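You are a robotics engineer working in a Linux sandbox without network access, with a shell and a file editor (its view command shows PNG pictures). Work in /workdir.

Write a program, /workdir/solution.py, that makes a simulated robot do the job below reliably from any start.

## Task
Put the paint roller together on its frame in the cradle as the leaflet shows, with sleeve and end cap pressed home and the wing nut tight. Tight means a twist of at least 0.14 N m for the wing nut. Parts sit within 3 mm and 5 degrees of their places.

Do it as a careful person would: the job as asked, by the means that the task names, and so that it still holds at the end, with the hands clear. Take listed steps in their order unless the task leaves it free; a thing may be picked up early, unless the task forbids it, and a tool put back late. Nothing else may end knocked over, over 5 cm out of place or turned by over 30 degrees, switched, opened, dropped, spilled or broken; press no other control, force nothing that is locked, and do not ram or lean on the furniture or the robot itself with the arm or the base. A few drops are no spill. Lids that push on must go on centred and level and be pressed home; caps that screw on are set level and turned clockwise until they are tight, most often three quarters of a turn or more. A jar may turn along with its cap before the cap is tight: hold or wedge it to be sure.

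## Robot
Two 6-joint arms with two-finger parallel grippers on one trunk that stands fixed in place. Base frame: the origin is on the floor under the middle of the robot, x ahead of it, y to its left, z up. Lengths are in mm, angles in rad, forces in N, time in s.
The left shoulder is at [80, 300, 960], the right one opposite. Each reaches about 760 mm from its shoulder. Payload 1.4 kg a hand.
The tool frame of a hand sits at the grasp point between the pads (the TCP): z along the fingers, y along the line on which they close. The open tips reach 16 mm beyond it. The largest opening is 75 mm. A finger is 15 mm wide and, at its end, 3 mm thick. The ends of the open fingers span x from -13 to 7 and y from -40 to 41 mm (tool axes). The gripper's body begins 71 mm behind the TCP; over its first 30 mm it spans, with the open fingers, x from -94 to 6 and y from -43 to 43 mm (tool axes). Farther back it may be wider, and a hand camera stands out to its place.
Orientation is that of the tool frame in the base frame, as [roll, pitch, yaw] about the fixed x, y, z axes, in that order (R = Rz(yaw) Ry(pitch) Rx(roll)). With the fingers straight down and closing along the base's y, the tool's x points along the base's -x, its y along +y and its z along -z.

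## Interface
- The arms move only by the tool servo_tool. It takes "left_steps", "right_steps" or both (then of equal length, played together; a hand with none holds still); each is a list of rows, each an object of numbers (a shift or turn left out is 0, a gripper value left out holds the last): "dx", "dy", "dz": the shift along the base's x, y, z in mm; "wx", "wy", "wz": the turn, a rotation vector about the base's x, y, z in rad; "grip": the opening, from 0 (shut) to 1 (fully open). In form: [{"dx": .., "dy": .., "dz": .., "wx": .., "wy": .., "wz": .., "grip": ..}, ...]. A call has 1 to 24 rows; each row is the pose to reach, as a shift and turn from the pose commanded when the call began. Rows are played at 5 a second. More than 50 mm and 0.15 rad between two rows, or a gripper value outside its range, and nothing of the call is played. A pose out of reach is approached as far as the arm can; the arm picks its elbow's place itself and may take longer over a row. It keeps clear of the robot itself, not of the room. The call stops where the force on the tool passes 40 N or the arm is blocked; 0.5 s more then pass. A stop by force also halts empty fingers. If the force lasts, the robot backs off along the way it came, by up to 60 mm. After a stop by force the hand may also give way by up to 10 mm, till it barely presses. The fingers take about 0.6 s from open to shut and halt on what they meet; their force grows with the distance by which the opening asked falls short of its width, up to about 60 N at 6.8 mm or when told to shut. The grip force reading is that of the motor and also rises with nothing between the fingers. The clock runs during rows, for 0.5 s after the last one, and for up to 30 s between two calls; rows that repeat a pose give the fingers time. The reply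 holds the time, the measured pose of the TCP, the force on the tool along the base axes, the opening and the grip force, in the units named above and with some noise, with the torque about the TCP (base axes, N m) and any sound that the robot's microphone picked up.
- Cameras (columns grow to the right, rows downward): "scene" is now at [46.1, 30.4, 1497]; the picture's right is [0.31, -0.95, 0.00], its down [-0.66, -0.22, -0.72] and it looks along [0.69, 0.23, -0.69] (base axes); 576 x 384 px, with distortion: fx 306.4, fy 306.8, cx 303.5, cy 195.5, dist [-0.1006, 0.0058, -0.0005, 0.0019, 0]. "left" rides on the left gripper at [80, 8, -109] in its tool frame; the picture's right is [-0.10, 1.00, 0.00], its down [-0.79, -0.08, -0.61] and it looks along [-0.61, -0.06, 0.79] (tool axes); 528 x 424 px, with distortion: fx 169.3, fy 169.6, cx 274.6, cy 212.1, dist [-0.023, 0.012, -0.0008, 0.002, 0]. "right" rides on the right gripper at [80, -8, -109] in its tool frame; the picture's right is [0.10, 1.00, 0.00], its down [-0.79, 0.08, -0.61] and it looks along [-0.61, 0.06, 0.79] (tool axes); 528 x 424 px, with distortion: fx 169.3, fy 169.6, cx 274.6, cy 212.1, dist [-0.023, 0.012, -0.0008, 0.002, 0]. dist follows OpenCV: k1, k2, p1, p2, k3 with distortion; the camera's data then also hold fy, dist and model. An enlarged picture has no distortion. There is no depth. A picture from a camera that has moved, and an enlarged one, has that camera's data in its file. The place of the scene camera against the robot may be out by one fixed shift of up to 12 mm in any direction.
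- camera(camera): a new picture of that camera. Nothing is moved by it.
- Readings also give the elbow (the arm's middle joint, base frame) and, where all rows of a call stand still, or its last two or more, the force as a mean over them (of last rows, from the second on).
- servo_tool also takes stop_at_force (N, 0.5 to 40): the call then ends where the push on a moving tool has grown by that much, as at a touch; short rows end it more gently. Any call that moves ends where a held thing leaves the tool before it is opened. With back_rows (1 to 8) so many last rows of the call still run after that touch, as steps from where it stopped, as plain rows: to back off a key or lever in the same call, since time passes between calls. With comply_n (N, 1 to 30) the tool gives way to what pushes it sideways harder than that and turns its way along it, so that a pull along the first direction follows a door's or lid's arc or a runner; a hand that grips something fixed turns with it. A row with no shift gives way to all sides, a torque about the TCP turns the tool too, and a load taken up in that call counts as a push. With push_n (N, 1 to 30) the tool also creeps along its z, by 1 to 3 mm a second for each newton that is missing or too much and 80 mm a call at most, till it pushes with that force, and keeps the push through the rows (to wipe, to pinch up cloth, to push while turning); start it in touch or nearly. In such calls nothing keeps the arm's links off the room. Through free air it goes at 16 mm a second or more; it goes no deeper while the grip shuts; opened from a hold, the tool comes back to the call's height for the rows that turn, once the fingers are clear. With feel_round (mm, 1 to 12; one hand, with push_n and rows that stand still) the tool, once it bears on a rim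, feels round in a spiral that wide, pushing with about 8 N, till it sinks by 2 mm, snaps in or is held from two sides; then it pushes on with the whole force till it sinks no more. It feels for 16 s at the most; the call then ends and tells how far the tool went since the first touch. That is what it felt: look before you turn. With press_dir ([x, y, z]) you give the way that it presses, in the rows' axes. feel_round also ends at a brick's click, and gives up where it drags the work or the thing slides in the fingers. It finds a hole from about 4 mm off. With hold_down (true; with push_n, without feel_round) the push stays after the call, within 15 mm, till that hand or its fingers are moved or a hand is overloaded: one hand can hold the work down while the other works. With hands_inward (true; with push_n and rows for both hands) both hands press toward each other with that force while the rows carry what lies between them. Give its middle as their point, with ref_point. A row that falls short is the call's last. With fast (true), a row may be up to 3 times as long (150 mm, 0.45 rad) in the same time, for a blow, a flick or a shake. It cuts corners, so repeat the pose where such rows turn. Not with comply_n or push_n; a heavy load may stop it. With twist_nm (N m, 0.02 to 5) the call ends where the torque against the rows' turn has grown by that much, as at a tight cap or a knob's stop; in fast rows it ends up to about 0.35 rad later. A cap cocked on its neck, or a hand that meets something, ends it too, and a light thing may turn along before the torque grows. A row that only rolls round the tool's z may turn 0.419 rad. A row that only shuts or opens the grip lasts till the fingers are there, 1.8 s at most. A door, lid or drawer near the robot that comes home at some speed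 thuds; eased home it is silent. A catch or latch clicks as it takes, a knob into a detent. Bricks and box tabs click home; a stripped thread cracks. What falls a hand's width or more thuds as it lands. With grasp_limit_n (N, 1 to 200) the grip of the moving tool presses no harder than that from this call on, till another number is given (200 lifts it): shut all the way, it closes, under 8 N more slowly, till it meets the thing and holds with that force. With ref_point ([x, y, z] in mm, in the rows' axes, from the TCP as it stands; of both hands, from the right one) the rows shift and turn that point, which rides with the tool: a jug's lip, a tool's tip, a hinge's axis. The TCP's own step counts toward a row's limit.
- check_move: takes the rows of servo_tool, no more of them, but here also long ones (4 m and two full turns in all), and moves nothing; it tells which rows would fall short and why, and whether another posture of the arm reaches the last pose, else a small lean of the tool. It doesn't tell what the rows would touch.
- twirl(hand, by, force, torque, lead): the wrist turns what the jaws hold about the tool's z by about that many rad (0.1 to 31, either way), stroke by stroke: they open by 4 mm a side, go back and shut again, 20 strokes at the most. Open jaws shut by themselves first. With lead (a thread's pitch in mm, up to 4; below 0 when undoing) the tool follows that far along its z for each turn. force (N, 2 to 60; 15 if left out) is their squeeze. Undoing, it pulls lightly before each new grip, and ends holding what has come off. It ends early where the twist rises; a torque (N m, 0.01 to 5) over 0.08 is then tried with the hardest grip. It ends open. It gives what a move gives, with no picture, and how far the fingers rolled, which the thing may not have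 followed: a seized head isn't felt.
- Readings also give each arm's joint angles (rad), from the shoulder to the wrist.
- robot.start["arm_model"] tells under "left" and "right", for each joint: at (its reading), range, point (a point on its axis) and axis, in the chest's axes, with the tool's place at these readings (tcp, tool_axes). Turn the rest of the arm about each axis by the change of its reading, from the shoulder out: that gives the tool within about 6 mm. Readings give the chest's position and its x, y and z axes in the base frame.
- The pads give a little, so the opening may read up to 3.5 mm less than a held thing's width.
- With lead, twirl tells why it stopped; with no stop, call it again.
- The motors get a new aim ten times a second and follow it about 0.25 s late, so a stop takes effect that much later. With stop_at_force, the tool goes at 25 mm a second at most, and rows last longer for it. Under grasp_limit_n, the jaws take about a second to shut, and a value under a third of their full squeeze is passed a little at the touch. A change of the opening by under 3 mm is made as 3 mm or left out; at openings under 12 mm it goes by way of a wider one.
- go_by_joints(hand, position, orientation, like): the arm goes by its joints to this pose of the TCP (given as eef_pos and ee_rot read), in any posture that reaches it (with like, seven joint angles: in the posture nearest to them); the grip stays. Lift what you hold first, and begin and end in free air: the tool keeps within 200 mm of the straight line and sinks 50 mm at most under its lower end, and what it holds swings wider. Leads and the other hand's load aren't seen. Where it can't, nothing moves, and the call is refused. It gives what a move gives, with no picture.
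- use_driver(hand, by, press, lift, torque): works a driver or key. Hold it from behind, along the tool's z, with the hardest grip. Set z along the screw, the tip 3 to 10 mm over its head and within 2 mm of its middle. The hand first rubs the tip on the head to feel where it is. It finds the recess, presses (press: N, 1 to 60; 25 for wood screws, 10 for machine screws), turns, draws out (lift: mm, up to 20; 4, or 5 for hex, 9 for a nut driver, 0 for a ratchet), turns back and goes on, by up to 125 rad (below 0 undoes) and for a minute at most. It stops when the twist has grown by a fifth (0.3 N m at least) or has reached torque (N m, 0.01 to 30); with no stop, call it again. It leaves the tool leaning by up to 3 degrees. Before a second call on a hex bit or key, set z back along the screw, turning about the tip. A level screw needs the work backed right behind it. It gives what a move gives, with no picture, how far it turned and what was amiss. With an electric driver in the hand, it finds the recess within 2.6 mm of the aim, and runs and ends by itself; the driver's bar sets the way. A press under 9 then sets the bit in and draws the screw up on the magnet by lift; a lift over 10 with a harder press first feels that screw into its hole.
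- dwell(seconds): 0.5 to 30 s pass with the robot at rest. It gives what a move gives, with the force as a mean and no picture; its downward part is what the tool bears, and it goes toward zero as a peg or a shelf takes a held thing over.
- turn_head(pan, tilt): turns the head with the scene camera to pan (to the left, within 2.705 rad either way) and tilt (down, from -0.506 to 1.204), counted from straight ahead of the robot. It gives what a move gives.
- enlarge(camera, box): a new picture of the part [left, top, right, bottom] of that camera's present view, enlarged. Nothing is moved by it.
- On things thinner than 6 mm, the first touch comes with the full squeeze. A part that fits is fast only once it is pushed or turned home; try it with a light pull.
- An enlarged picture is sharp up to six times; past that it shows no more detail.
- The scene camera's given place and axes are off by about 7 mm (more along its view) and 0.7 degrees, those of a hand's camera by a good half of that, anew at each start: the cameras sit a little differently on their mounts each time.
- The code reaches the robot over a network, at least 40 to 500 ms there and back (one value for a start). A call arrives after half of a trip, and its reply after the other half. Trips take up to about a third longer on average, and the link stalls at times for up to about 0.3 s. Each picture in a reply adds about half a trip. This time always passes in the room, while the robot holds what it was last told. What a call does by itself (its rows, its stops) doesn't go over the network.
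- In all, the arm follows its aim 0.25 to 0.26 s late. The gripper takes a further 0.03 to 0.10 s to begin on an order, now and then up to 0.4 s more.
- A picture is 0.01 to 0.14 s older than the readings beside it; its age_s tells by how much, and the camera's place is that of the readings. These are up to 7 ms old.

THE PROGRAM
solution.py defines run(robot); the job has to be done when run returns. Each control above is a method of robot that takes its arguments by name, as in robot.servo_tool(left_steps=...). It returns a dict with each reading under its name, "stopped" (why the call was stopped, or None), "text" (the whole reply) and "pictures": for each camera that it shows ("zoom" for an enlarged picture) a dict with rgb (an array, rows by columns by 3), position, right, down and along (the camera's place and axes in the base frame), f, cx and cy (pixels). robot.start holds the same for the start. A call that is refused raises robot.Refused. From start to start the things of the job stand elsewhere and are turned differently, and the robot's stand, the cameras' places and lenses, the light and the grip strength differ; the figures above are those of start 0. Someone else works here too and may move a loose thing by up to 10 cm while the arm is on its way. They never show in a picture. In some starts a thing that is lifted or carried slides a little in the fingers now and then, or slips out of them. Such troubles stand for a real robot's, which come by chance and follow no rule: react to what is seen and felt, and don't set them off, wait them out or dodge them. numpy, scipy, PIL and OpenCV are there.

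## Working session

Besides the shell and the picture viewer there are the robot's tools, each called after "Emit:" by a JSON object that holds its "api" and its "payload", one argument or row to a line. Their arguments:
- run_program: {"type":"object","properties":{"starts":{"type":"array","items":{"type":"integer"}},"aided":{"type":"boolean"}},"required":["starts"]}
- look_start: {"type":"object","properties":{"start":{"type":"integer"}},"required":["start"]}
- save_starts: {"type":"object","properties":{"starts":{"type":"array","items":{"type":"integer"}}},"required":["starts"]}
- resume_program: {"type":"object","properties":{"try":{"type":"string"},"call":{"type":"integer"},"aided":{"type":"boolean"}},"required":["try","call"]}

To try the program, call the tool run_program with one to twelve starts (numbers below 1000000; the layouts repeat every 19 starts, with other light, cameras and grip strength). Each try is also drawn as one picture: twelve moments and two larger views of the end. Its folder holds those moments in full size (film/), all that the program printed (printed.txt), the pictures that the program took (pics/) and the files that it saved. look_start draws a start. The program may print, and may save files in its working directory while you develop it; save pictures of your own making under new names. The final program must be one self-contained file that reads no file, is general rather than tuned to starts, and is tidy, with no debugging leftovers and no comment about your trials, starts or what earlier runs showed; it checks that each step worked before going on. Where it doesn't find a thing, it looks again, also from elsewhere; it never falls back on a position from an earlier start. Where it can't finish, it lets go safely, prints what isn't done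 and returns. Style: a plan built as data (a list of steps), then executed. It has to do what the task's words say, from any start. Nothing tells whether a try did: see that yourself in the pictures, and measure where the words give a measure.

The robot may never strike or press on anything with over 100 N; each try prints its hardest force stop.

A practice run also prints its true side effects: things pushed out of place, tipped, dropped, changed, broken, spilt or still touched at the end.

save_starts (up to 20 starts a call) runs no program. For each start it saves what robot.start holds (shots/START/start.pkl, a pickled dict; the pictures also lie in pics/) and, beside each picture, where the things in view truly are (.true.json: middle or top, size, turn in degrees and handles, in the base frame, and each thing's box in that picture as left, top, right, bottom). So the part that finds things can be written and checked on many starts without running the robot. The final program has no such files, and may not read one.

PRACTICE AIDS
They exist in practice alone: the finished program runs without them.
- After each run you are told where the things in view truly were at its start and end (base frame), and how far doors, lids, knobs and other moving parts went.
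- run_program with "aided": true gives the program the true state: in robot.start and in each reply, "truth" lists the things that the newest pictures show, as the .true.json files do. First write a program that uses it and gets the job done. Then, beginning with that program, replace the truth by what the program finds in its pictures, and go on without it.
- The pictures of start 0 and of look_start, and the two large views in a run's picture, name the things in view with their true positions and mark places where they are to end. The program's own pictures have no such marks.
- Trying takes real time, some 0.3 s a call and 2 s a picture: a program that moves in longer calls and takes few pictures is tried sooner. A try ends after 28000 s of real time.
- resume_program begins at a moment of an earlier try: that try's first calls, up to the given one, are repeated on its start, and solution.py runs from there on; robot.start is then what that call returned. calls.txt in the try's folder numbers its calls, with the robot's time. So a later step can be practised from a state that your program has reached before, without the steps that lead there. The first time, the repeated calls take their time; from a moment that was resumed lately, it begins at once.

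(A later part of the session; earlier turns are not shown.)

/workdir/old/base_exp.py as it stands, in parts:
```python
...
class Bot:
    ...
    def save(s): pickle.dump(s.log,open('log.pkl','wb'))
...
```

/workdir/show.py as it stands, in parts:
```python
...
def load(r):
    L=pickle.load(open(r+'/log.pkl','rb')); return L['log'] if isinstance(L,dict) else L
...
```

```bash
cd /workdir; cat runs/021_start4/notes.txt | grep -v unseen | cut -c1-170 | head -190
```

```text
[341 t0] > leave (wing nut)
[344 t529]    nut True [  0.05  -0.04 192.86] lean [0.32 0.38] yaw 40.15
[344 t529] left 70.00 -90.00 55.00
[349 t543]    nut True [ -0.06   0.23 192.63] lean [-0.7  -0.62] yaw 45.14
[351 t546]    nut True [ -0.12  -0.01 193.78] lean [0.6  0.86] yaw 44.53
[352 t548] 0 shut 50.80 F 10 0.00
[354 t556]    arc 45.14 -62.50 err [ 7.44 -1.37  1.62 -0.6   0.99 -0.48] w 38.90 F [-2.7 -1.1 -1. ] [0.05, -0.08, 0.07]
[356 t557]    nut False [ -0.05   0.03 193.72] lean [0.69 0.93] yaw 44.60
[356 t557]    turned -0.07 of 107.64 total -0.07
[357 t563]    arc -62.50 44.60 err [ 0.51  1.74 -0.96  0.52  0.32  0.08] w 61.90 F [-3.   3.5 -1. ] [-0.07, -0.01, -0.04]
[358 t564] 1 shut 50.00 F 10 0.00
[360 t572]    arc 44.60 -62.50 err [13.1   5.19 -4.67 -2.32  2.3  -1.03] w 20.50 F [-3.4  1.2 -0.3] [0.05, -0.05, 0.1]
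[362 t573]    nut False [ -0.05   0.04 193.72] lean [0.69 0.93] yaw 44.60
[362 t573]    turned -0.00 of 107.10 total -0.07
[363 t579]    arc -62.50 44.60 err [ 0.45  1.18 -1.25  0.45  0.47 -0.01] w 61.90 F [-2.8  3.4 -0.1] [-0.05, 0.0, -0.03]
[364 t580] 2 shut 52.90 F 10 0.00
[366 t588]    arc 44.60 -62.50 err [ 22.55   6.84 -16.66  -3.44   3.83  -4.11] w 4.00 F [-9.1  6.9  0.3] [0.29, -0.04, 0.14]
[368 t590]    nut False [ -0.05   0.04 193.71] lean [0.69 0.94] yaw 44.60
[368 t590]    turned 0.00 of 107.10 total -0.07
[369 t596]    arc -62.50 44.60 err [-0.68  0.24 -0.57  0.33  0.32 -0.09] w 62.30 F [-2.7  2.4 -0.7] [-0.05, 0.02, -0.05]
[370 t597] 3 shut 47.90 F 10 0.10
[372 t604]    arc 44.60 -62.50 err [ 2.2   2.78 -3.01 -1.03  0.39 -0.86] w 38.90 F [-4.8  1.  -0.3] [-0.03, 0.02, 0.09]
[374 t606]    nut True [  0.21  -0.05 192.  ] lean [-0.41 -0.88] yaw 107.08
[374 t606]    turned 117.52 of 107.10 total 117.45
[375 t611]    arc -62.50 17.08 err [ 0.56  0.71 -1.1   0.34  0.06 -0.27] w 61.60 F [-1.8  1.6  0.7] [-0.03, -0.04, -0.03]
[376 t612] 4 shut 45.70 F 10 0.00
[377 t618]    arc 17.08 -62.50 err [ 8.99 -0.04  0.9  -0.78  1.06 -0.3 ] w 17.60 F [-3.1 -1.8 -1.1] [0.05, -0.12, 0.11]
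[379 t619]    nut True [ -0.24  -0.37 191.6 ] lean [-0.54  0.88] yaw 51.34
[379 t619]    turned 55.74 of 79.58 total 173.19
[380 t626]    arc -62.50 51.34 err [-1.06  1.41 -2.03  0.2   0.4   0.12] w 61.90 F [-3.4  4.  -1.1] [-0.03, 0.02, -0.06]
[381 t628] 5 shut 38.90 F 10 10.80
[383 t635]    arc 51.34 -62.50 err [-2.09 -2.21  2.32 -0.13 -0.25  0.72] w 38.90 F [-3.5 -1.9  0.4] [0.06, -0.03, 0.06]
[385 t636]    nut True [ -0.23   0.14 191.12] lean [-0.37 -0.43] yaw 114.99
[385 t636]    turned 116.34 of 113.84 total 289.53
[386 t642]    arc -62.50 24.99 err [ 0.78  0.6   0.11  0.3  -0.13 -0.08] w 61.90 F [-2.   0.9 -0.3] [0.02, -0.03, -0.01]
[387 t643] 6 shut 46.10 F 10 0.00
[388 t648]    arc 24.99 -62.50 err [ 8.17  0.6  -0.72 -0.84  1.34 -0.51] w 17.60 F [-3.3 -1.6 -0.3] [-0.01, -0.14, 0.1]
[390 t650]    nut True [ -0.1   -0.24 190.53] lean [0.12 0.27] yaw 51.97
[390 t650]    turned 63.02 of 87.49 total 352.56
[391 t656]    arc -62.50 51.97 err [ 0.6   1.33 -0.04  0.14  0.36  0.19] w 62.60 F [-3.1  4.6  0.1] [-0.02, 0.0, 0.0]
[392 t658] 7 shut 44.60 F 10 0.00
[394 t666]    arc 51.97 -62.50 err [-1.56 -2.23  3.12 -0.19  0.04  0.04] w 38.90 F [-1.6 -3.5 -0.9] [-0.08, 0.15, 0.07]
[396 t667]    nut True [  0.09  -0.08 190.06] lean [ 0.17 -0.81] yaw 117.91
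[396 t667]    turned 114.06 of 114.47 total 466.62
[397 t673]    arc -62.50 27.91 err [-0.01  1.07 -0.46  0.13  0.17 -0.06] w 61.90 F [-3.3  1.   0.3] [-0.04, -0.04, -0.03]
[398 t674] 8 shut 45.70 F 10 0.10
[400 t680]    arc 27.91 -62.50 err [ 4.35  0.43 -1.11 -0.73  0.88 -0.24] w 20.90 F [-3.44 -0.76 -0.77] [0.03, -0.08, 0.07]
[402 t682]    nut True [ -0.15  -0.13 190.02] lean [-0.14  0.46] yaw 57.80
[402 t682]    turned 60.11 of 90.41 total 526.73
[403 t685]    arc -62.50 -32.20 err [ 5.93  0.24  0.87  0.17  0.49 -0.35] w 62.60 F [ 3.3  0.4 -1. ] [0.02, 0.04, -0.03]
[405 t688] 9 shut 44.60 F 10 0.10
[406 t691]    arc -32.20 -62.50 err [-2.05 -0.65 -0.67 -0.47 -0.04  0.32] w 17.30 F [-4.  -1.   0.6] [-0.05, -0.05, 0.05]
[408 t692]    nut True [ -0.11  -0.06 189.93] lean [0.23 0.55] yaw 51.02
[408 t692]    turned 6.78 of 30.30 total 533.51
[409 t699]    arc -62.50 51.02 err [-1.71 -0.57 -0.94  0.26  0.5  -0.23] w 61.60 F [-3.1  3.   0. ] [-0.07, 0.03, -0.03]
[410 t700] 10 shut 42.80 F 10 0.60
[412 t708]    arc 51.02 -62.50 err [ 1.25 -2.5   1.77 -0.22  0.29 -0.24] w 38.90 F [-1.3 -3.2  0.2] [0.03, 0.1, 0.08]
[414 t709]    nut True [ -0.13  -0.01 189.54] lean [-0.12 -0.32] yaw 118.28
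[414 t709]    turned 112.74 of 113.52 total 646.25
[415 t715]    arc -62.50 28.28 err [-0.03  1.55 -1.05  0.2   0.02 -0.1 ] w 61.90 F [-2.6  1.1  0.1] [-0.01, 0.02, -0.05]
[416 t716] 11 shut 51.50 F 10 0.10
[418 t722]    arc 28.28 -62.50 err [ 6.32 -0.65  0.5  -0.43  1.16 -0.4 ] w 17.30 F [-2.98 -1.05  0.08] [0.01, -0.04, 0.06]
[420 t724]    nut True [ -0.14  -0.12 189.26] lean [-0.02  0.24] yaw 49.55
[420 t724]    turned 68.73 of 90.78 total 714.98
[421 t730]    arc -62.50 49.55 err [-0.14  2.35 -0.84  0.29  0.55  0.05] w 61.90 F [-3.1  3.4  0.1] [-0.02, -0.02, -0.01]
[422 t731] 12 shut 51.80 F 10 0.10
[424 t739]    arc 49.55 -62.50 err [ 3.83 -1.96  3.03 -0.54  0.59 -0.6 ] w 38.50 F [-1.1 -2.5 -0.5] [-0.05, 0.16, 0.06]
[426 t740]    nut True [ -0.1   -0.07 188.9 ] lean [0.05 0.32] yaw 122.56
[426 t740]    turned 106.99 of 112.05 total 821.97
[427 t746]    arc -62.50 32.56 err [-0.82  0.64 -0.8   0.52 -0.09 -0.12] w 62.30 F [-2.3  2.8 -0.2] [0.01, 0.02, -0.08]
[428 t748] 13 shut 44.30 F 10 0.30
[430 t754]    arc 32.56 -62.50 err [ 7.01  0.82 -1.34 -1.25  1.03 -0.39] w 20.50 F [-4.3  0.3 -0.5] [0.02, -0.01, 0.07]
[432 t756]    nut True [ -0.15   0.04 189.34] lean [ 0.04 -0.21] yaw 58.14
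[432 t756]    turned 64.42 of 95.06 total 886.39
[433 t759]    arc -62.50 -31.86 err [ 5.81  0.46  1.81  0.1   0.63 -0.42] w 62.60 F [ 2.3 -0.9 -0.7] [-0.04, 0.02, -0.07]
[435 t762] 14 shut 44.60 F 10 0.00
[436 t764]    arc -31.86 -62.50 err [-1.58 -0.4  -0.34 -0.43 -0.18  0.32] w 17.30 F [-3.  -0.1 -1.2] [-0.07, -0.1, 0.08]
[438 t766]    nut True [ -0.1   -0.18 188.65] lean [0.42 0.1 ] yaw 51.01
[438 t766]    turned 7.13 of 30.64 total 893.52
[439 t772]    arc -62.50 51.01 err [-0.58  0.19 -1.5   0.23  0.49 -0.03] w 61.90 F [-2.9  3.2 -1. ] [-0.04, -0.02, 0.0]
[440 t773] 15 shut 50.00 F 10 0.10
[442 t781]    arc 51.01 -62.50 err [-1.23 -1.05 -0.44 -0.34  0.01 -0.14] w 39.20 F [-2.7 -0.7  0.8] [-0.03, 0.02, 0.05]
[444 t782]    nut True [ -0.14   0.08 188.28] lean [ 0.16 -0.39] yaw 120.46
[444 t782]    turned 110.54 of 113.51 total 1004.07
[445 t788]    arc -62.50 30.46 err [ 0.98  0.17 -1.14  0.34  0.27  0.06] w 62.30 F [-3.1  2.9 -0.1] [-0.03, -0.06, -0.05]
[446 t789] 16 shut 46.40 F 10 0.00
[448 t796]    arc 30.46 -62.50 err [ 4.27 -2.17  0.25 -0.4   0.45 -0.32] w 17.30 F [-2.85 -1.35 -1.15] [-0.01, -0.06, 0.09]
[450 t798]    nut True [ -0.1   -0.2  188.04] lean [0.06 0.42] yaw 50.23
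[450 t798]    turned 70.23 of 92.96 total 1074.30
[451 t804]    arc -62.50 50.23 err [-0.45  2.01 -0.84  0.25  0.58  0.08] w 61.90 F [-2.1  4.2  0.2] [-0.04, -0.02, 0.0]
[452 t805] 17 shut 49.70 F 10 0.40
[454 t813]    arc 50.23 -62.50 err [-4.09 -1.8   0.41  0.05 -0.47  0.46] w 39.20 F [-3.2 -0.6 -0.5] [-0.01, 0.0, 0.06]
[456 t814]    nut True [ -0.13  -0.01 187.85] lean [ 0.72 -1.42] yaw 119.06
[456 t814]    turned 111.17 of 112.73 total 1185.47
[457 t820]    arc -62.50 29.06 err [ 0.11  0.02 -0.77  0.27  0.14  0.04] w 62.30 F [-1.9  2.8 -0.3] [-0.04, -0.01, -0.06]
[458 t821] 18 shut 44.30 F 10 0.00
[460 t828]    arc 29.06 -62.50 err [ 4.97  0.45 -0.09 -0.82  0.68 -0.27] w 20.20 F [-3.4  -0.69  0.07] [0.05, -0.04, 0.05]
[462 t829]    nut True [ -0.01  -0.15 188.16] lean [-0.12  0.14] yaw 57.08
[462 t829]    turned 61.98 of 91.56 total 1247.45
[463 t832]    arc -62.50 -32.92 err [ 5.86  1.2   1.01 -0.05  0.49 -0.34] w 61.60 F [ 3.3  0.  -0.1] [0.07, 0.05, -0.01]
[465 t835] 19 shut 52.60 F 10 0.00
[466 t838]    arc -32.92 -62.50 err [-1.55  0.25  0.64 -0.25 -0.02  0.4 ] w 16.90 F [-2.7 -1.1 -0.3] [-0.01, -0.04, 0.04]
[468 t839]    nut True [ -0.22  -0.08 187.33] lean [-0.37  0.46] yaw 49.63
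[468 t839]    turned 7.45 of 29.58 total 1254.90
[469 t845]    arc -62.50 49.63 err [-0.51  0.83 -1.39  0.22  0.52 -0.19] w 61.90 F [-3.1  3.2 -0.6] [-0.04, 0.0, -0.02]
[470 t847] 20 shut 42.80 F 10 0.70
[472 t854]    arc 49.63 -62.50 err [-4.9  -1.49  0.13  0.3  -0.37  0.14] w 39.20 F [-2.9 -1.3 -0.1] [-0.06, 0.07, 0.07]
[474 t856]    nut True [ -0.14   0.05 187.17] lean [ 0.8  -1.42] yaw 119.07
[474 t856]    turned 110.57 of 112.13 total 1365.46
[475 t861]    arc -62.50 29.07 err [-0.53  0.74 -0.79  0.27  0.14 -0.22] w 61.90 F [-2.2  2.2 -0.5] [0.03, 0.0, -0.06]
[476 t863] 21 shut 46.10 F 10 0.00
[478 t869]    arc 29.07 -62.50 err [ 4.48 -1.26  0.07 -0.47  0.68 -0.36] w 17.60 F [-2.8  -1.2   0.26] [-0.02, -0.05, 0.07]
[480 t871]    nut True [ -0.14  -0.25 187.49] lean [0.   0.43] yaw 49.90
[480 t871]    turned 69.16 of 91.57 total 1434.62
[481 t877]    arc -62.50 49.90 err [-0.75  0.45 -0.61  0.3   0.29 -0.05] w 61.90 F [-3.4  3.   0.4] [-0.03, -0.03, -0.04]
[482 t878] 22 shut 52.90 F 10 0.00
[484 t886]    arc 49.90 -62.50 err [ 0.74 -2.1   3.32 -0.09  0.27 -0.21] w 38.90 F [-3.8 -2.4 -0.3] [-0.05, 0.0, 0.06]
[486 t887]    nut True [ -0.02  -0.03 186.37] lean [0.11 0.2 ] yaw 121.55
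[486 t887]    turned 108.36 of 112.40 total 1542.98
[487 t892]    arc -62.50 31.55 err [-0.17  0.03 -1.22  0.41  0.29  0.04] w 61.90 F [-2.7  2.6  0.8] [-0.06, 0.03, -0.07]
[488 t894] 23 shut 43.90 F 10 0.00
[490 t900]    arc 31.55 -62.50 err [ 6.75  1.39 -1.57 -0.85  1.   -0.61] w 21.20 F [-3.34 -0.34 -0.12] [0.02, -0.03, 0.05]
[492 t902]    nut True [  0.01  -0.15 186.9 ] lean [-0.12  0.66] yaw 58.39
[492 t902]    turned 63.15 of 94.05 total 1606.13
[493 t905]    arc -62.50 -31.61 err [ 4.95  0.22  1.38  0.25  0.54 -0.25] w 61.60 F [ 3.   0.9 -0.5] [-0.01, 0.06, -0.04]
[495 t908] 24 shut 52.60 F 10 0.10
[496 t911]    arc -31.61 -62.50 err [-2.32 -0.55 -0.08  0.01 -0.08  0.49] w 17.30 F [-2.9 -1.1  0.4] [-0.07, -0.02, 0.05]
[498 t912]    nut True [ -0.13  -0.09 186.08] lean [0.64 0.11] yaw 50.89
[498 t912]    turned 7.50 of 30.89 total 1613.63
[499 t918]    arc -62.50 50.89 err [-0.94  0.62 -0.82  0.29  0.56 -0.18] w 61.90 F [-1.   3.5  0.1] [-0.06, 0.01, -0.01]
[500 t919] 25 shut 43.90 F 10 0.00
[502 t927]    arc 50.89 -62.50 err [-6.76 -0.9  -0.85 -0.1  -0.6   0.5 ] w 39.20 F [-3.1 -1.2  1.3] [-0.02, 0.05, 0.06]
[504 t928]    nut True [ -0.24  -0.22 186.14] lean [-0.   -0.14] yaw 121.66
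[504 t928]    turned 109.23 of 113.39 total 1722.86
[505 t934]    arc -62.50 31.66 err [ 0.1   1.48 -1.15  0.49  0.28  0.2 ] w 62.30 F [-2.4  1.6 -0.7] [-0.01, -0.03, -0.01]
[506 t935] 26 shut 44.30 F 10 0.00
[508 t942]    arc 31.66 -62.50 err [ 3.95 -0.31  0.11 -0.55  0.46 -0.48] w 17.30 F [-3.34 -0.47 -0.06] [-0.05, -0.06, 0.09]
[510 t943]    nut True [ -0.09  -0.25 185.45] lean [ 0.63 -0.44] yaw 50.48
[510 t943]    turned 71.18 of 94.16 total 1794.05
[511 t949]    arc -62.50 50.48 err [-1.05  0.51 -0.96  0.38  0.34 -0.1 ] w 61.90 F [-2.3  2.9 -1. ] [-0.07, -0.01, 0.0]
[512 t950] 27 shut 50.00 F 10 0.00
[514 t958]    arc 50.48 -62.50 err [-6.23 -1.87  1.01 -0.12 -0.69  0.53] w 39.20 F [-2.9 -2.   0.5] [-0.05, 0.04, 0.06]
[516 t960]    nut True [ -0.14   0.18 185.6 ] lean [-0.5   0.18] yaw 114.49
[516 t960]    turned 116.00 of 112.98 total 1910.04
[517 t965]    arc -62.50 24.49 err [ 0.13  0.56 -0.55  0.17  0.08 -0.14] w 62.30 F [-2.5  1.8 -0.6] [-0.02, -0.03, -0.03]
[518 t966] 28 shut 44.30 F 10 0.00
[519 t972]    arc 24.49 -62.50 err [ 2.96  0.03  0.93 -1.08  0.69 -0.38] w 17.30 F [-1.8 -1.2 -0.4] [-0.05, -0.08, 0.25]
[521 t973]    nut True [  0.01   0.02 185.29] lean [ 0.6  -0.19] yaw 53.15
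[521 t973]    turned 61.34 of 86.99 total 1971.38
[522 t980]    arc -62.50 53.15 err [-0.77  0.03 -2.26  0.3   0.66 -0.01] w 61.90 F [-1.7  3.9  0.5] [-0.07, 0.02, 0.01]
[523 t981] 29 shut 51.80 F 10 0.00
[525 t989]    arc 53.15 -62.50 err [ 2.87 -0.35 -0.79 -0.47  0.56 -0.43] w 20.20 F [-3.3 -0.3 -0.5] [0.01, -0.03, 0.02]
[527 t990]    nut True [ -0.    -0.01 185.4 ] lean [0.07 0.04] yaw 54.11
[527 t990]    turned -0.96 of 115.65 total 1970.42
[528 t997]    arc -62.50 54.11 err [-1.5   0.84 -0.99  0.05  0.61 -0.06] w 61.90 F [-2.7  4.1 -0.4] [-0.03, 0.04, 0.01]
[529 t998] 30 shut 50.00 F 10 0.10
[530 t1001]    arc 54.11 19.11 err [-1.11 -4.45  1.    0.33 -0.51 -0.72] w 33.10 F [ 2.9 -2.1 -0.4] [-0.02, -0.02, -0.03]
[532 t1002]    nut True [ -0.03   0.07 186.01] lean [0.04 0.66] yaw 55.53
[532 t1002]    turned -1.42 of 35.00 total 1969.00
[533 t1006]    arc 19.11 55.53 err [-1.32  0.86 -1.24  0.24  0.3   0.04] w 62.30 F [-4.5  4.1 -1.1] [0.01, -0.02, 0.0]
[534 t1007] 31 shut 53.30 F 10 0.10
[535 t1010]    arc 55.53 20.53 err [ 5.44 -0.35  5.67  0.02  0.18 -0.11] w 36.00 F [ 5.  -0.7  0.6] [-0.01, 0.03, 0.05]
[537 t1012]    nut True [  0.16  -0.07 185.9 ] lean [0.44 0.87] yaw 46.56
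[537 t1012]    turned 8.97 of 35.00 total 1977.97
[538 t1015]    arc 20.53 46.56 err [-0.5   0.36 -1.37  0.24  0.63  0.12] w 61.90 F [-2.7  3.6 -0.1] [-0.03, -0.03, -0.07]
[539 t1016] 32 shut 46.10 F 10 0.00
[540 t1020]    arc 46.56 11.56 err [-2.8   1.24  2.31 -0.54 -0.8  -0.29] w 33.80 F [ 2.4 -1.4  0.1] [0.01, 0.0, -0.07]
[542 t1021]    nut True [  0.1    0.24 185.92] lean [0.9  1.23] yaw 46.14
[542 t1021]    turned 0.42 of 35.00 total 1978.39
[543 t1024]    arc 11.56 46.14 err [-1.01  0.89 -0.53  0.21  0.28 -0.11] w 61.90 F [-2.6  2.9 -0.2] [-0.04, -0.01, -0.01]
[544 t1026] 33 shut 43.90 F 15 0.00
[545 t1029]    arc 46.14 11.14 err [-3.22  0.55  2.59 -0.18 -0.74 -0.6 ] w 33.80 F [ 2.4 -0.4  0. ] [-0.03, -0.02, -0.04]
[547 t1030]    nut True [  0.03   0.03 185.67] lean [0.95 1.01] yaw 45.71
[547 t1030]    turned 0.43 of 35.00 total 1978.81
[548 t1033]    arc 11.14 45.71 err [-0.11  1.64 -0.9   0.34  0.38  0.16] w 61.60 F [-3.1  3.8 -0.5] [-0.03, 0.0, -0.01]
[549 t1034] 34 shut 49.70 F 15 0.10
[550 t1037]    arc 45.71 10.71 err [ 1.19  0.65  2.83 -0.17 -0.18 -0.16] w 33.80 F [ 2.8 -1.1 -1.4] [-0.07, -0.01, -0.09]
[552 t1038]    nut True [ -0.14   0.07 185.51] lean [-0.33  0.44] yaw 44.63
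[552 t1038]    turned 1.08 of 35.00 total 1979.89
[553 t1042]    arc 10.71 44.63 err [-1.31 -0.24  0.03  0.27  0.33 -0.14] w 61.90 F [-2.   2.4  0. ] [-0.03, 0.03, -0.02]
[554 t1043] 35 shut 46.10 F 25 0.10
[555 t1046]    arc 44.63 9.63 err [-5.16 -1.13  6.52 -0.08 -1.59 -1.88] w 33.80 F [ 6.7 -0.9 -2.4] [-0.05, -0.03, -0.04]
[557 t1048]    nut True [ -0.07   0.15 186.17] lean [0.65 0.8 ] yaw 40.52
[557 t1048]    turned 4.11 of 35.00 total 1984.01
[558 t1051]    arc 9.63 40.52 err [-0.5   1.65 -0.67  0.33  0.33  0.21] w 61.90 F [-2.9  3.   0. ] [-0.03, 0.0, -0.04]
[559 t1052] 36 shut 45.00 F 25 0.10
[560 t1055]    arc 40.52 5.52 err [-4.5   0.99  2.41 -0.02 -0.96 -0.26] w 32.80 F [2.9 0.5 0.6] [0.01, 0.04, -0.16]
[562 t1056]    nut True [  0.05   0.03 185.45] lean [0.77 0.87] yaw 40.97
[562 t1056]    turned -0.45 of 35.00 total 1983.55
[563 t1060]    arc 5.52 40.97 err [-0.4   1.01 -1.03  0.38  0.18  0.07] w 61.60 F [-2.6  3.2 -0.4] [-0.04, -0.03, -0.04]
```

```bash
cd /workdir; cat runs/021_start4/notes.txt | grep -v unseen | cut -c1-170 | tail -n +191; python3 show.py 'runs/021_start4' '349-392' v/m1.png 5 0.6; python3 show.py 'runs/021_start4' '516-590' v/m2.png 5 0.6 
```

```text
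[564 t1062] 37 shut 38.90 F 40 39.90
[565 t1065]    arc 40.97 5.97 err [-5.89 -0.62  3.68  0.31 -1.31 -0.37] w 18.00 F [ 2.  -0.6  0.7] [0.03, 0.03, 0.03]
[567 t1066]    nut True [ -0.11   0.2  185.65] lean [ 0.11 -0.06] yaw 78.26
[567 t1066]    turned -37.29 of 35.00 total 1946.26
[568 t1069]    arc 5.97 -11.74 err [ 4.88 -0.27  2.08  0.02  0.37  0.07] w 62.30 F [ 2.6 -1.4 -0.2] [0.0, 0.02, 0.03]
[570 t1072] 38 shut 27.40 F 40 0.10
[571 t1075]    arc -11.74 -46.74 err [ 0.91  1.65 -0.1  -1.07  0.36 -0.5 ] w 16.60 F [-2.  -1.4  0.8] [0.04, -0.03, 0.3]
[573 t1077]    nut True [  0.15   0.14 184.83] lean [-0.27 -0.32] yaw 47.14
[573 t1077]    turned 31.13 of 35.00 total 1977.39
[574 t1082]    arc -46.74 47.14 err [-0.72 -0.46 -0.79  0.38  0.46 -0.12] w 62.30 F [-2.4  1.4 -0.5] [-0.01, 0.06, -0.04]
[575 t1084] 39 shut 38.50 F 60 58.10
[576 t1087]    arc 47.14 12.14 err [-5.02 -1.87  5.04  0.13 -1.15 -2.37] w 34.60 F [ 4.3 -0.7 -0.3] [-0.19, -0.12, -0.06]
[578 t1088]    nut True [ -0.08   0.23 185.81] lean [0.73 1.13] yaw 41.11
[578 t1088]    turned 6.03 of 35.00 total 1983.42
[579 t1092]    arc 12.14 41.11 err [-0.6   0.65 -0.29  0.29  0.43 -0.05] w 62.30 F [-2.3  3.1 -0.2] [-0.02, -0.01, -0.05]
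[580 t1093] 40 shut 38.50 F 60 58.00
[581 t1096]    arc 41.11 6.11 err [-4.85  0.33  2.01 -0.29 -0.94 -1.51] w 16.60 F [ 3.3 -1.3  0.2] [-0.13, 0.08, 0.06]
[583 t1098]    nut True [  0.11   0.13 185.5 ] lean [ 0.23 -0.09] yaw 77.99
[583 t1098]    turned -36.88 of 35.00 total 1946.54
```

View /workdir/v/m1.png

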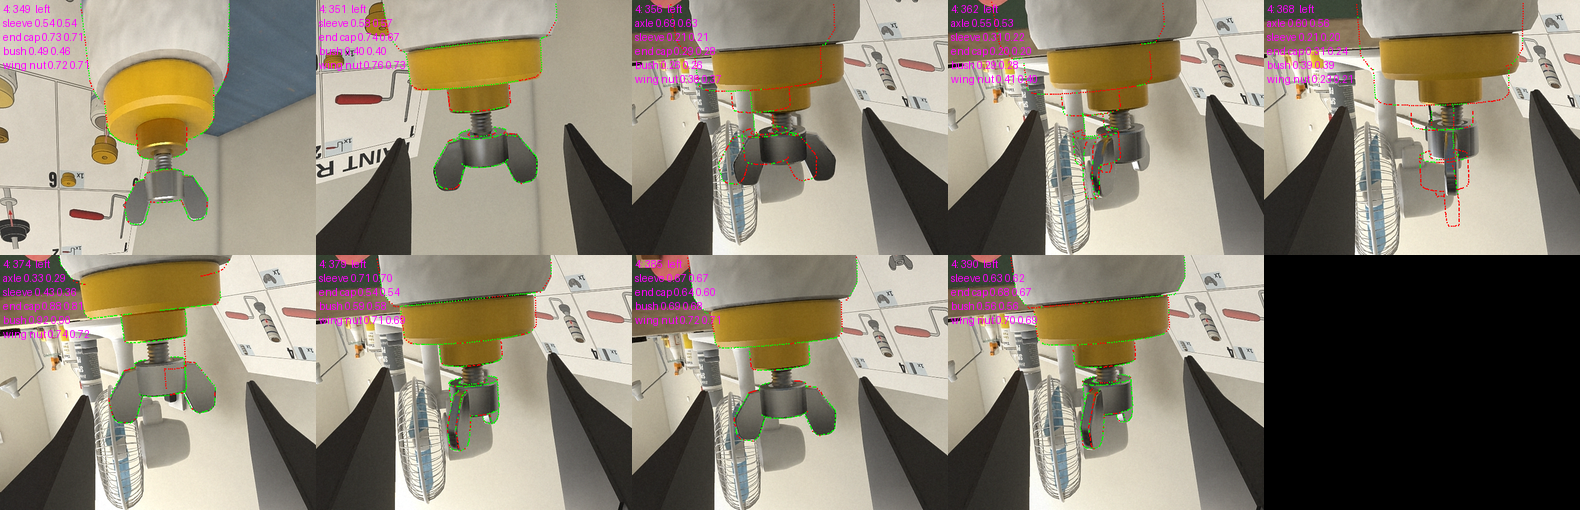

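View /workdir/v/m2.png

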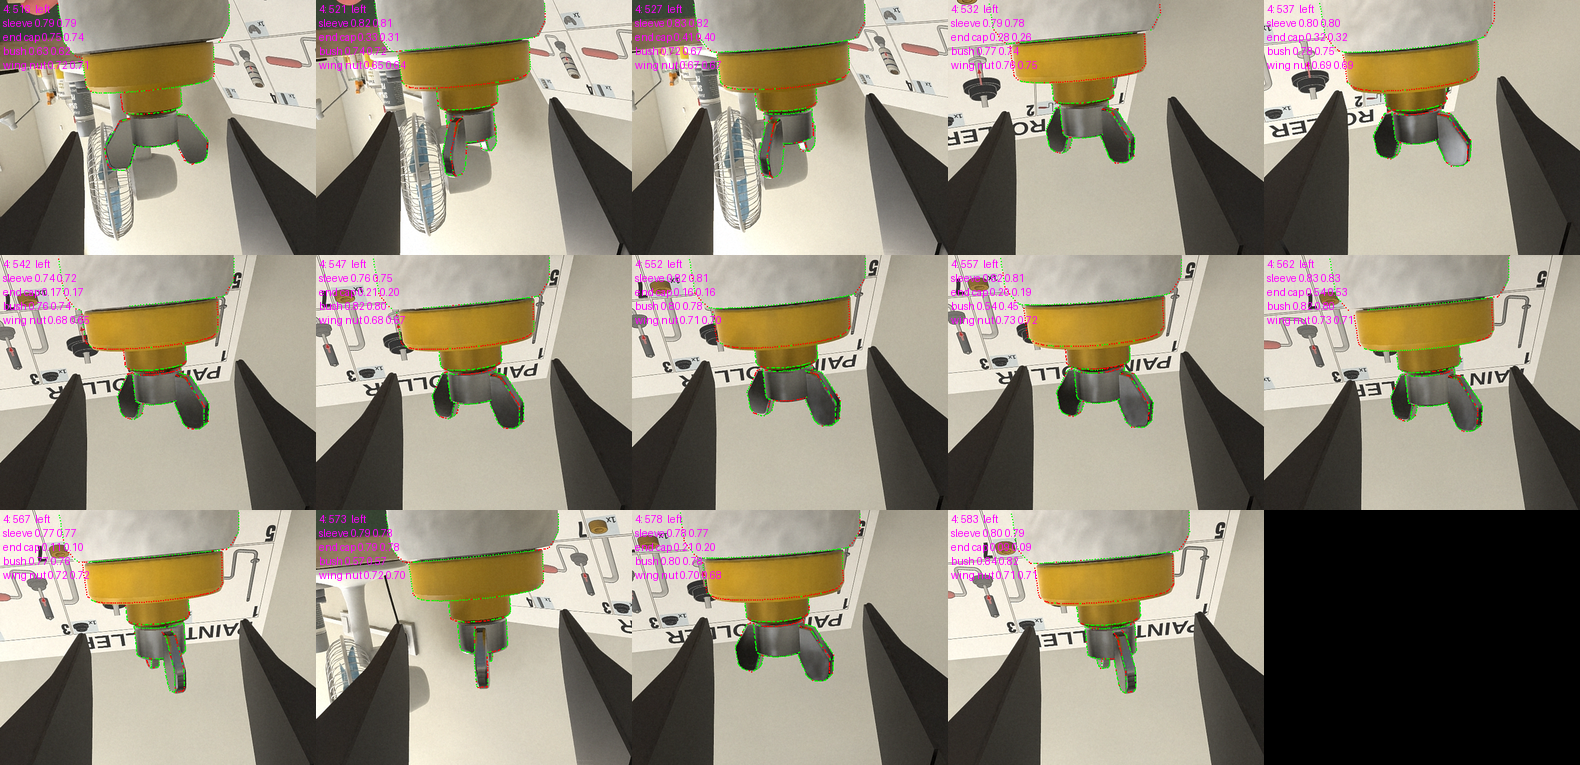

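```bash
cd /workdir; python3 - <<'E'
import pickle,numpy as np
from PIL import Image
D=pickle.load(open('runs/021_start4/log.pkl','rb'))
ims=[]
for e in D['log']:
    if e['n'] in (573,578,562): 
        im=Image.fromarray(e['pictures']['zoom']['rgb']).crop((150,60,400,310)).resize((500,500),Image.LANCZOS); ims.append(im)
W=Image.new('RGB',(1500,500))
for i,im in enumerate(ims): W.paste(im,(500*i,0))
W.save('v/m1.png')
for e in D['log']:
    if e['n'] in (576,581): print(e['text'][:900])
E
ls runs/021_start4 runs/021_start4/film | head -40
```

```text
clock: 1086.9
left_eef_pos: [569.0, 146.8, 936.7]
left_ee_rot: [-3.044, 1.225, -2.852]
left_force: [4.3, -0.7, -0.3]
left_ft_torque: [-0.19, -0.12, -0.06]
left_width: 34.6
left_finger_force: 47.5
left_joint angles: [0.449, 0.429, 0.0, 1.95, -0.389, 2.164, 0.279]
left_elbow: [177.0, 244.1, 1199.9]
right_eef_pos: [223.4, -322.2, 1006.3]
right_ee_rot: [-3.135, 0.326, -3.138]
right_force: [-0.3, 0.1, 0.2]
right_ft_torque: [-0.01, 0.0, -0.03]
right_width: 53.6
right_finger_force: 0.1
right_joint angles: [-0.138, -0.538, 0.0, 2.103, 1.251, 1.532, -0.134]
right_elbow: [-54.0, -284.0, 1187.2]
left joints allow a turn about the tool's z of: [2.269, -1.745]
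chest position: [-0.1, -0.0, 960.1]
chest axes: [[1.0, 0.0, 0.0], [0.0, 1.0, 0.0], [0.0, 0.0, 1.0]]
head pan, tilt: [0.0, 0.92]
clock: 1096.0
left_eef_pos: [564.5, 146.3, 938.1]
left_ee_rot: [-3.096, 1.23, -3.004]
left_force: [3.3, -1.3, 0.2]
left_ft_torque: [-0.13, 0.08, 0.06]
left_width: 16.6
left_finger_force: 57.4
left_joint angles: [0.428, 0.393, 0.0, 2.011, -0.447, 2.056, 0.204]
left_elbow: [170.1, 250.0, 1204.1]
right_eef_pos: [223.4, -322.2, 1006.3]
right_ee_rot: [-3.135, 0.326, -3.138]
right_force: [0.0, -0.4, -0.8]
right_ft_torque: [0.01, -0.01, -0.04]
right_width: 53.6
right_finger_force: 0.0
right_joint angles: [-0.14, -0.538, 0.0, 2.103, 1.251, 1.532, -0.134]
right_elbow: [-54.0, -284.0, 1187.2]
left joints allow a turn about the tool's z of: [2.269, -1.92]
chest position: [-0.1, -0.0, 960.1]
chest axes: [[1.0, 0.0, 0.0], [0.0, 1.0, 0.0], [0.0, 0.0, 1.0]]
head pan, tilt: [0.0, 0.92]
runs/021_start4:
calls.txt
film
film.png
log.pkl
notes.txt
pics
printed.txt
solution.py

runs/021_start4/film:
00_525s.png
01_554s.png
02_618s.png
03_650s.png
04_685s.png
05_760s.png
06_804s.png
07_892s.png
08_941s.png
09_990s.png
10_1098s.png
11_1105s.png
```

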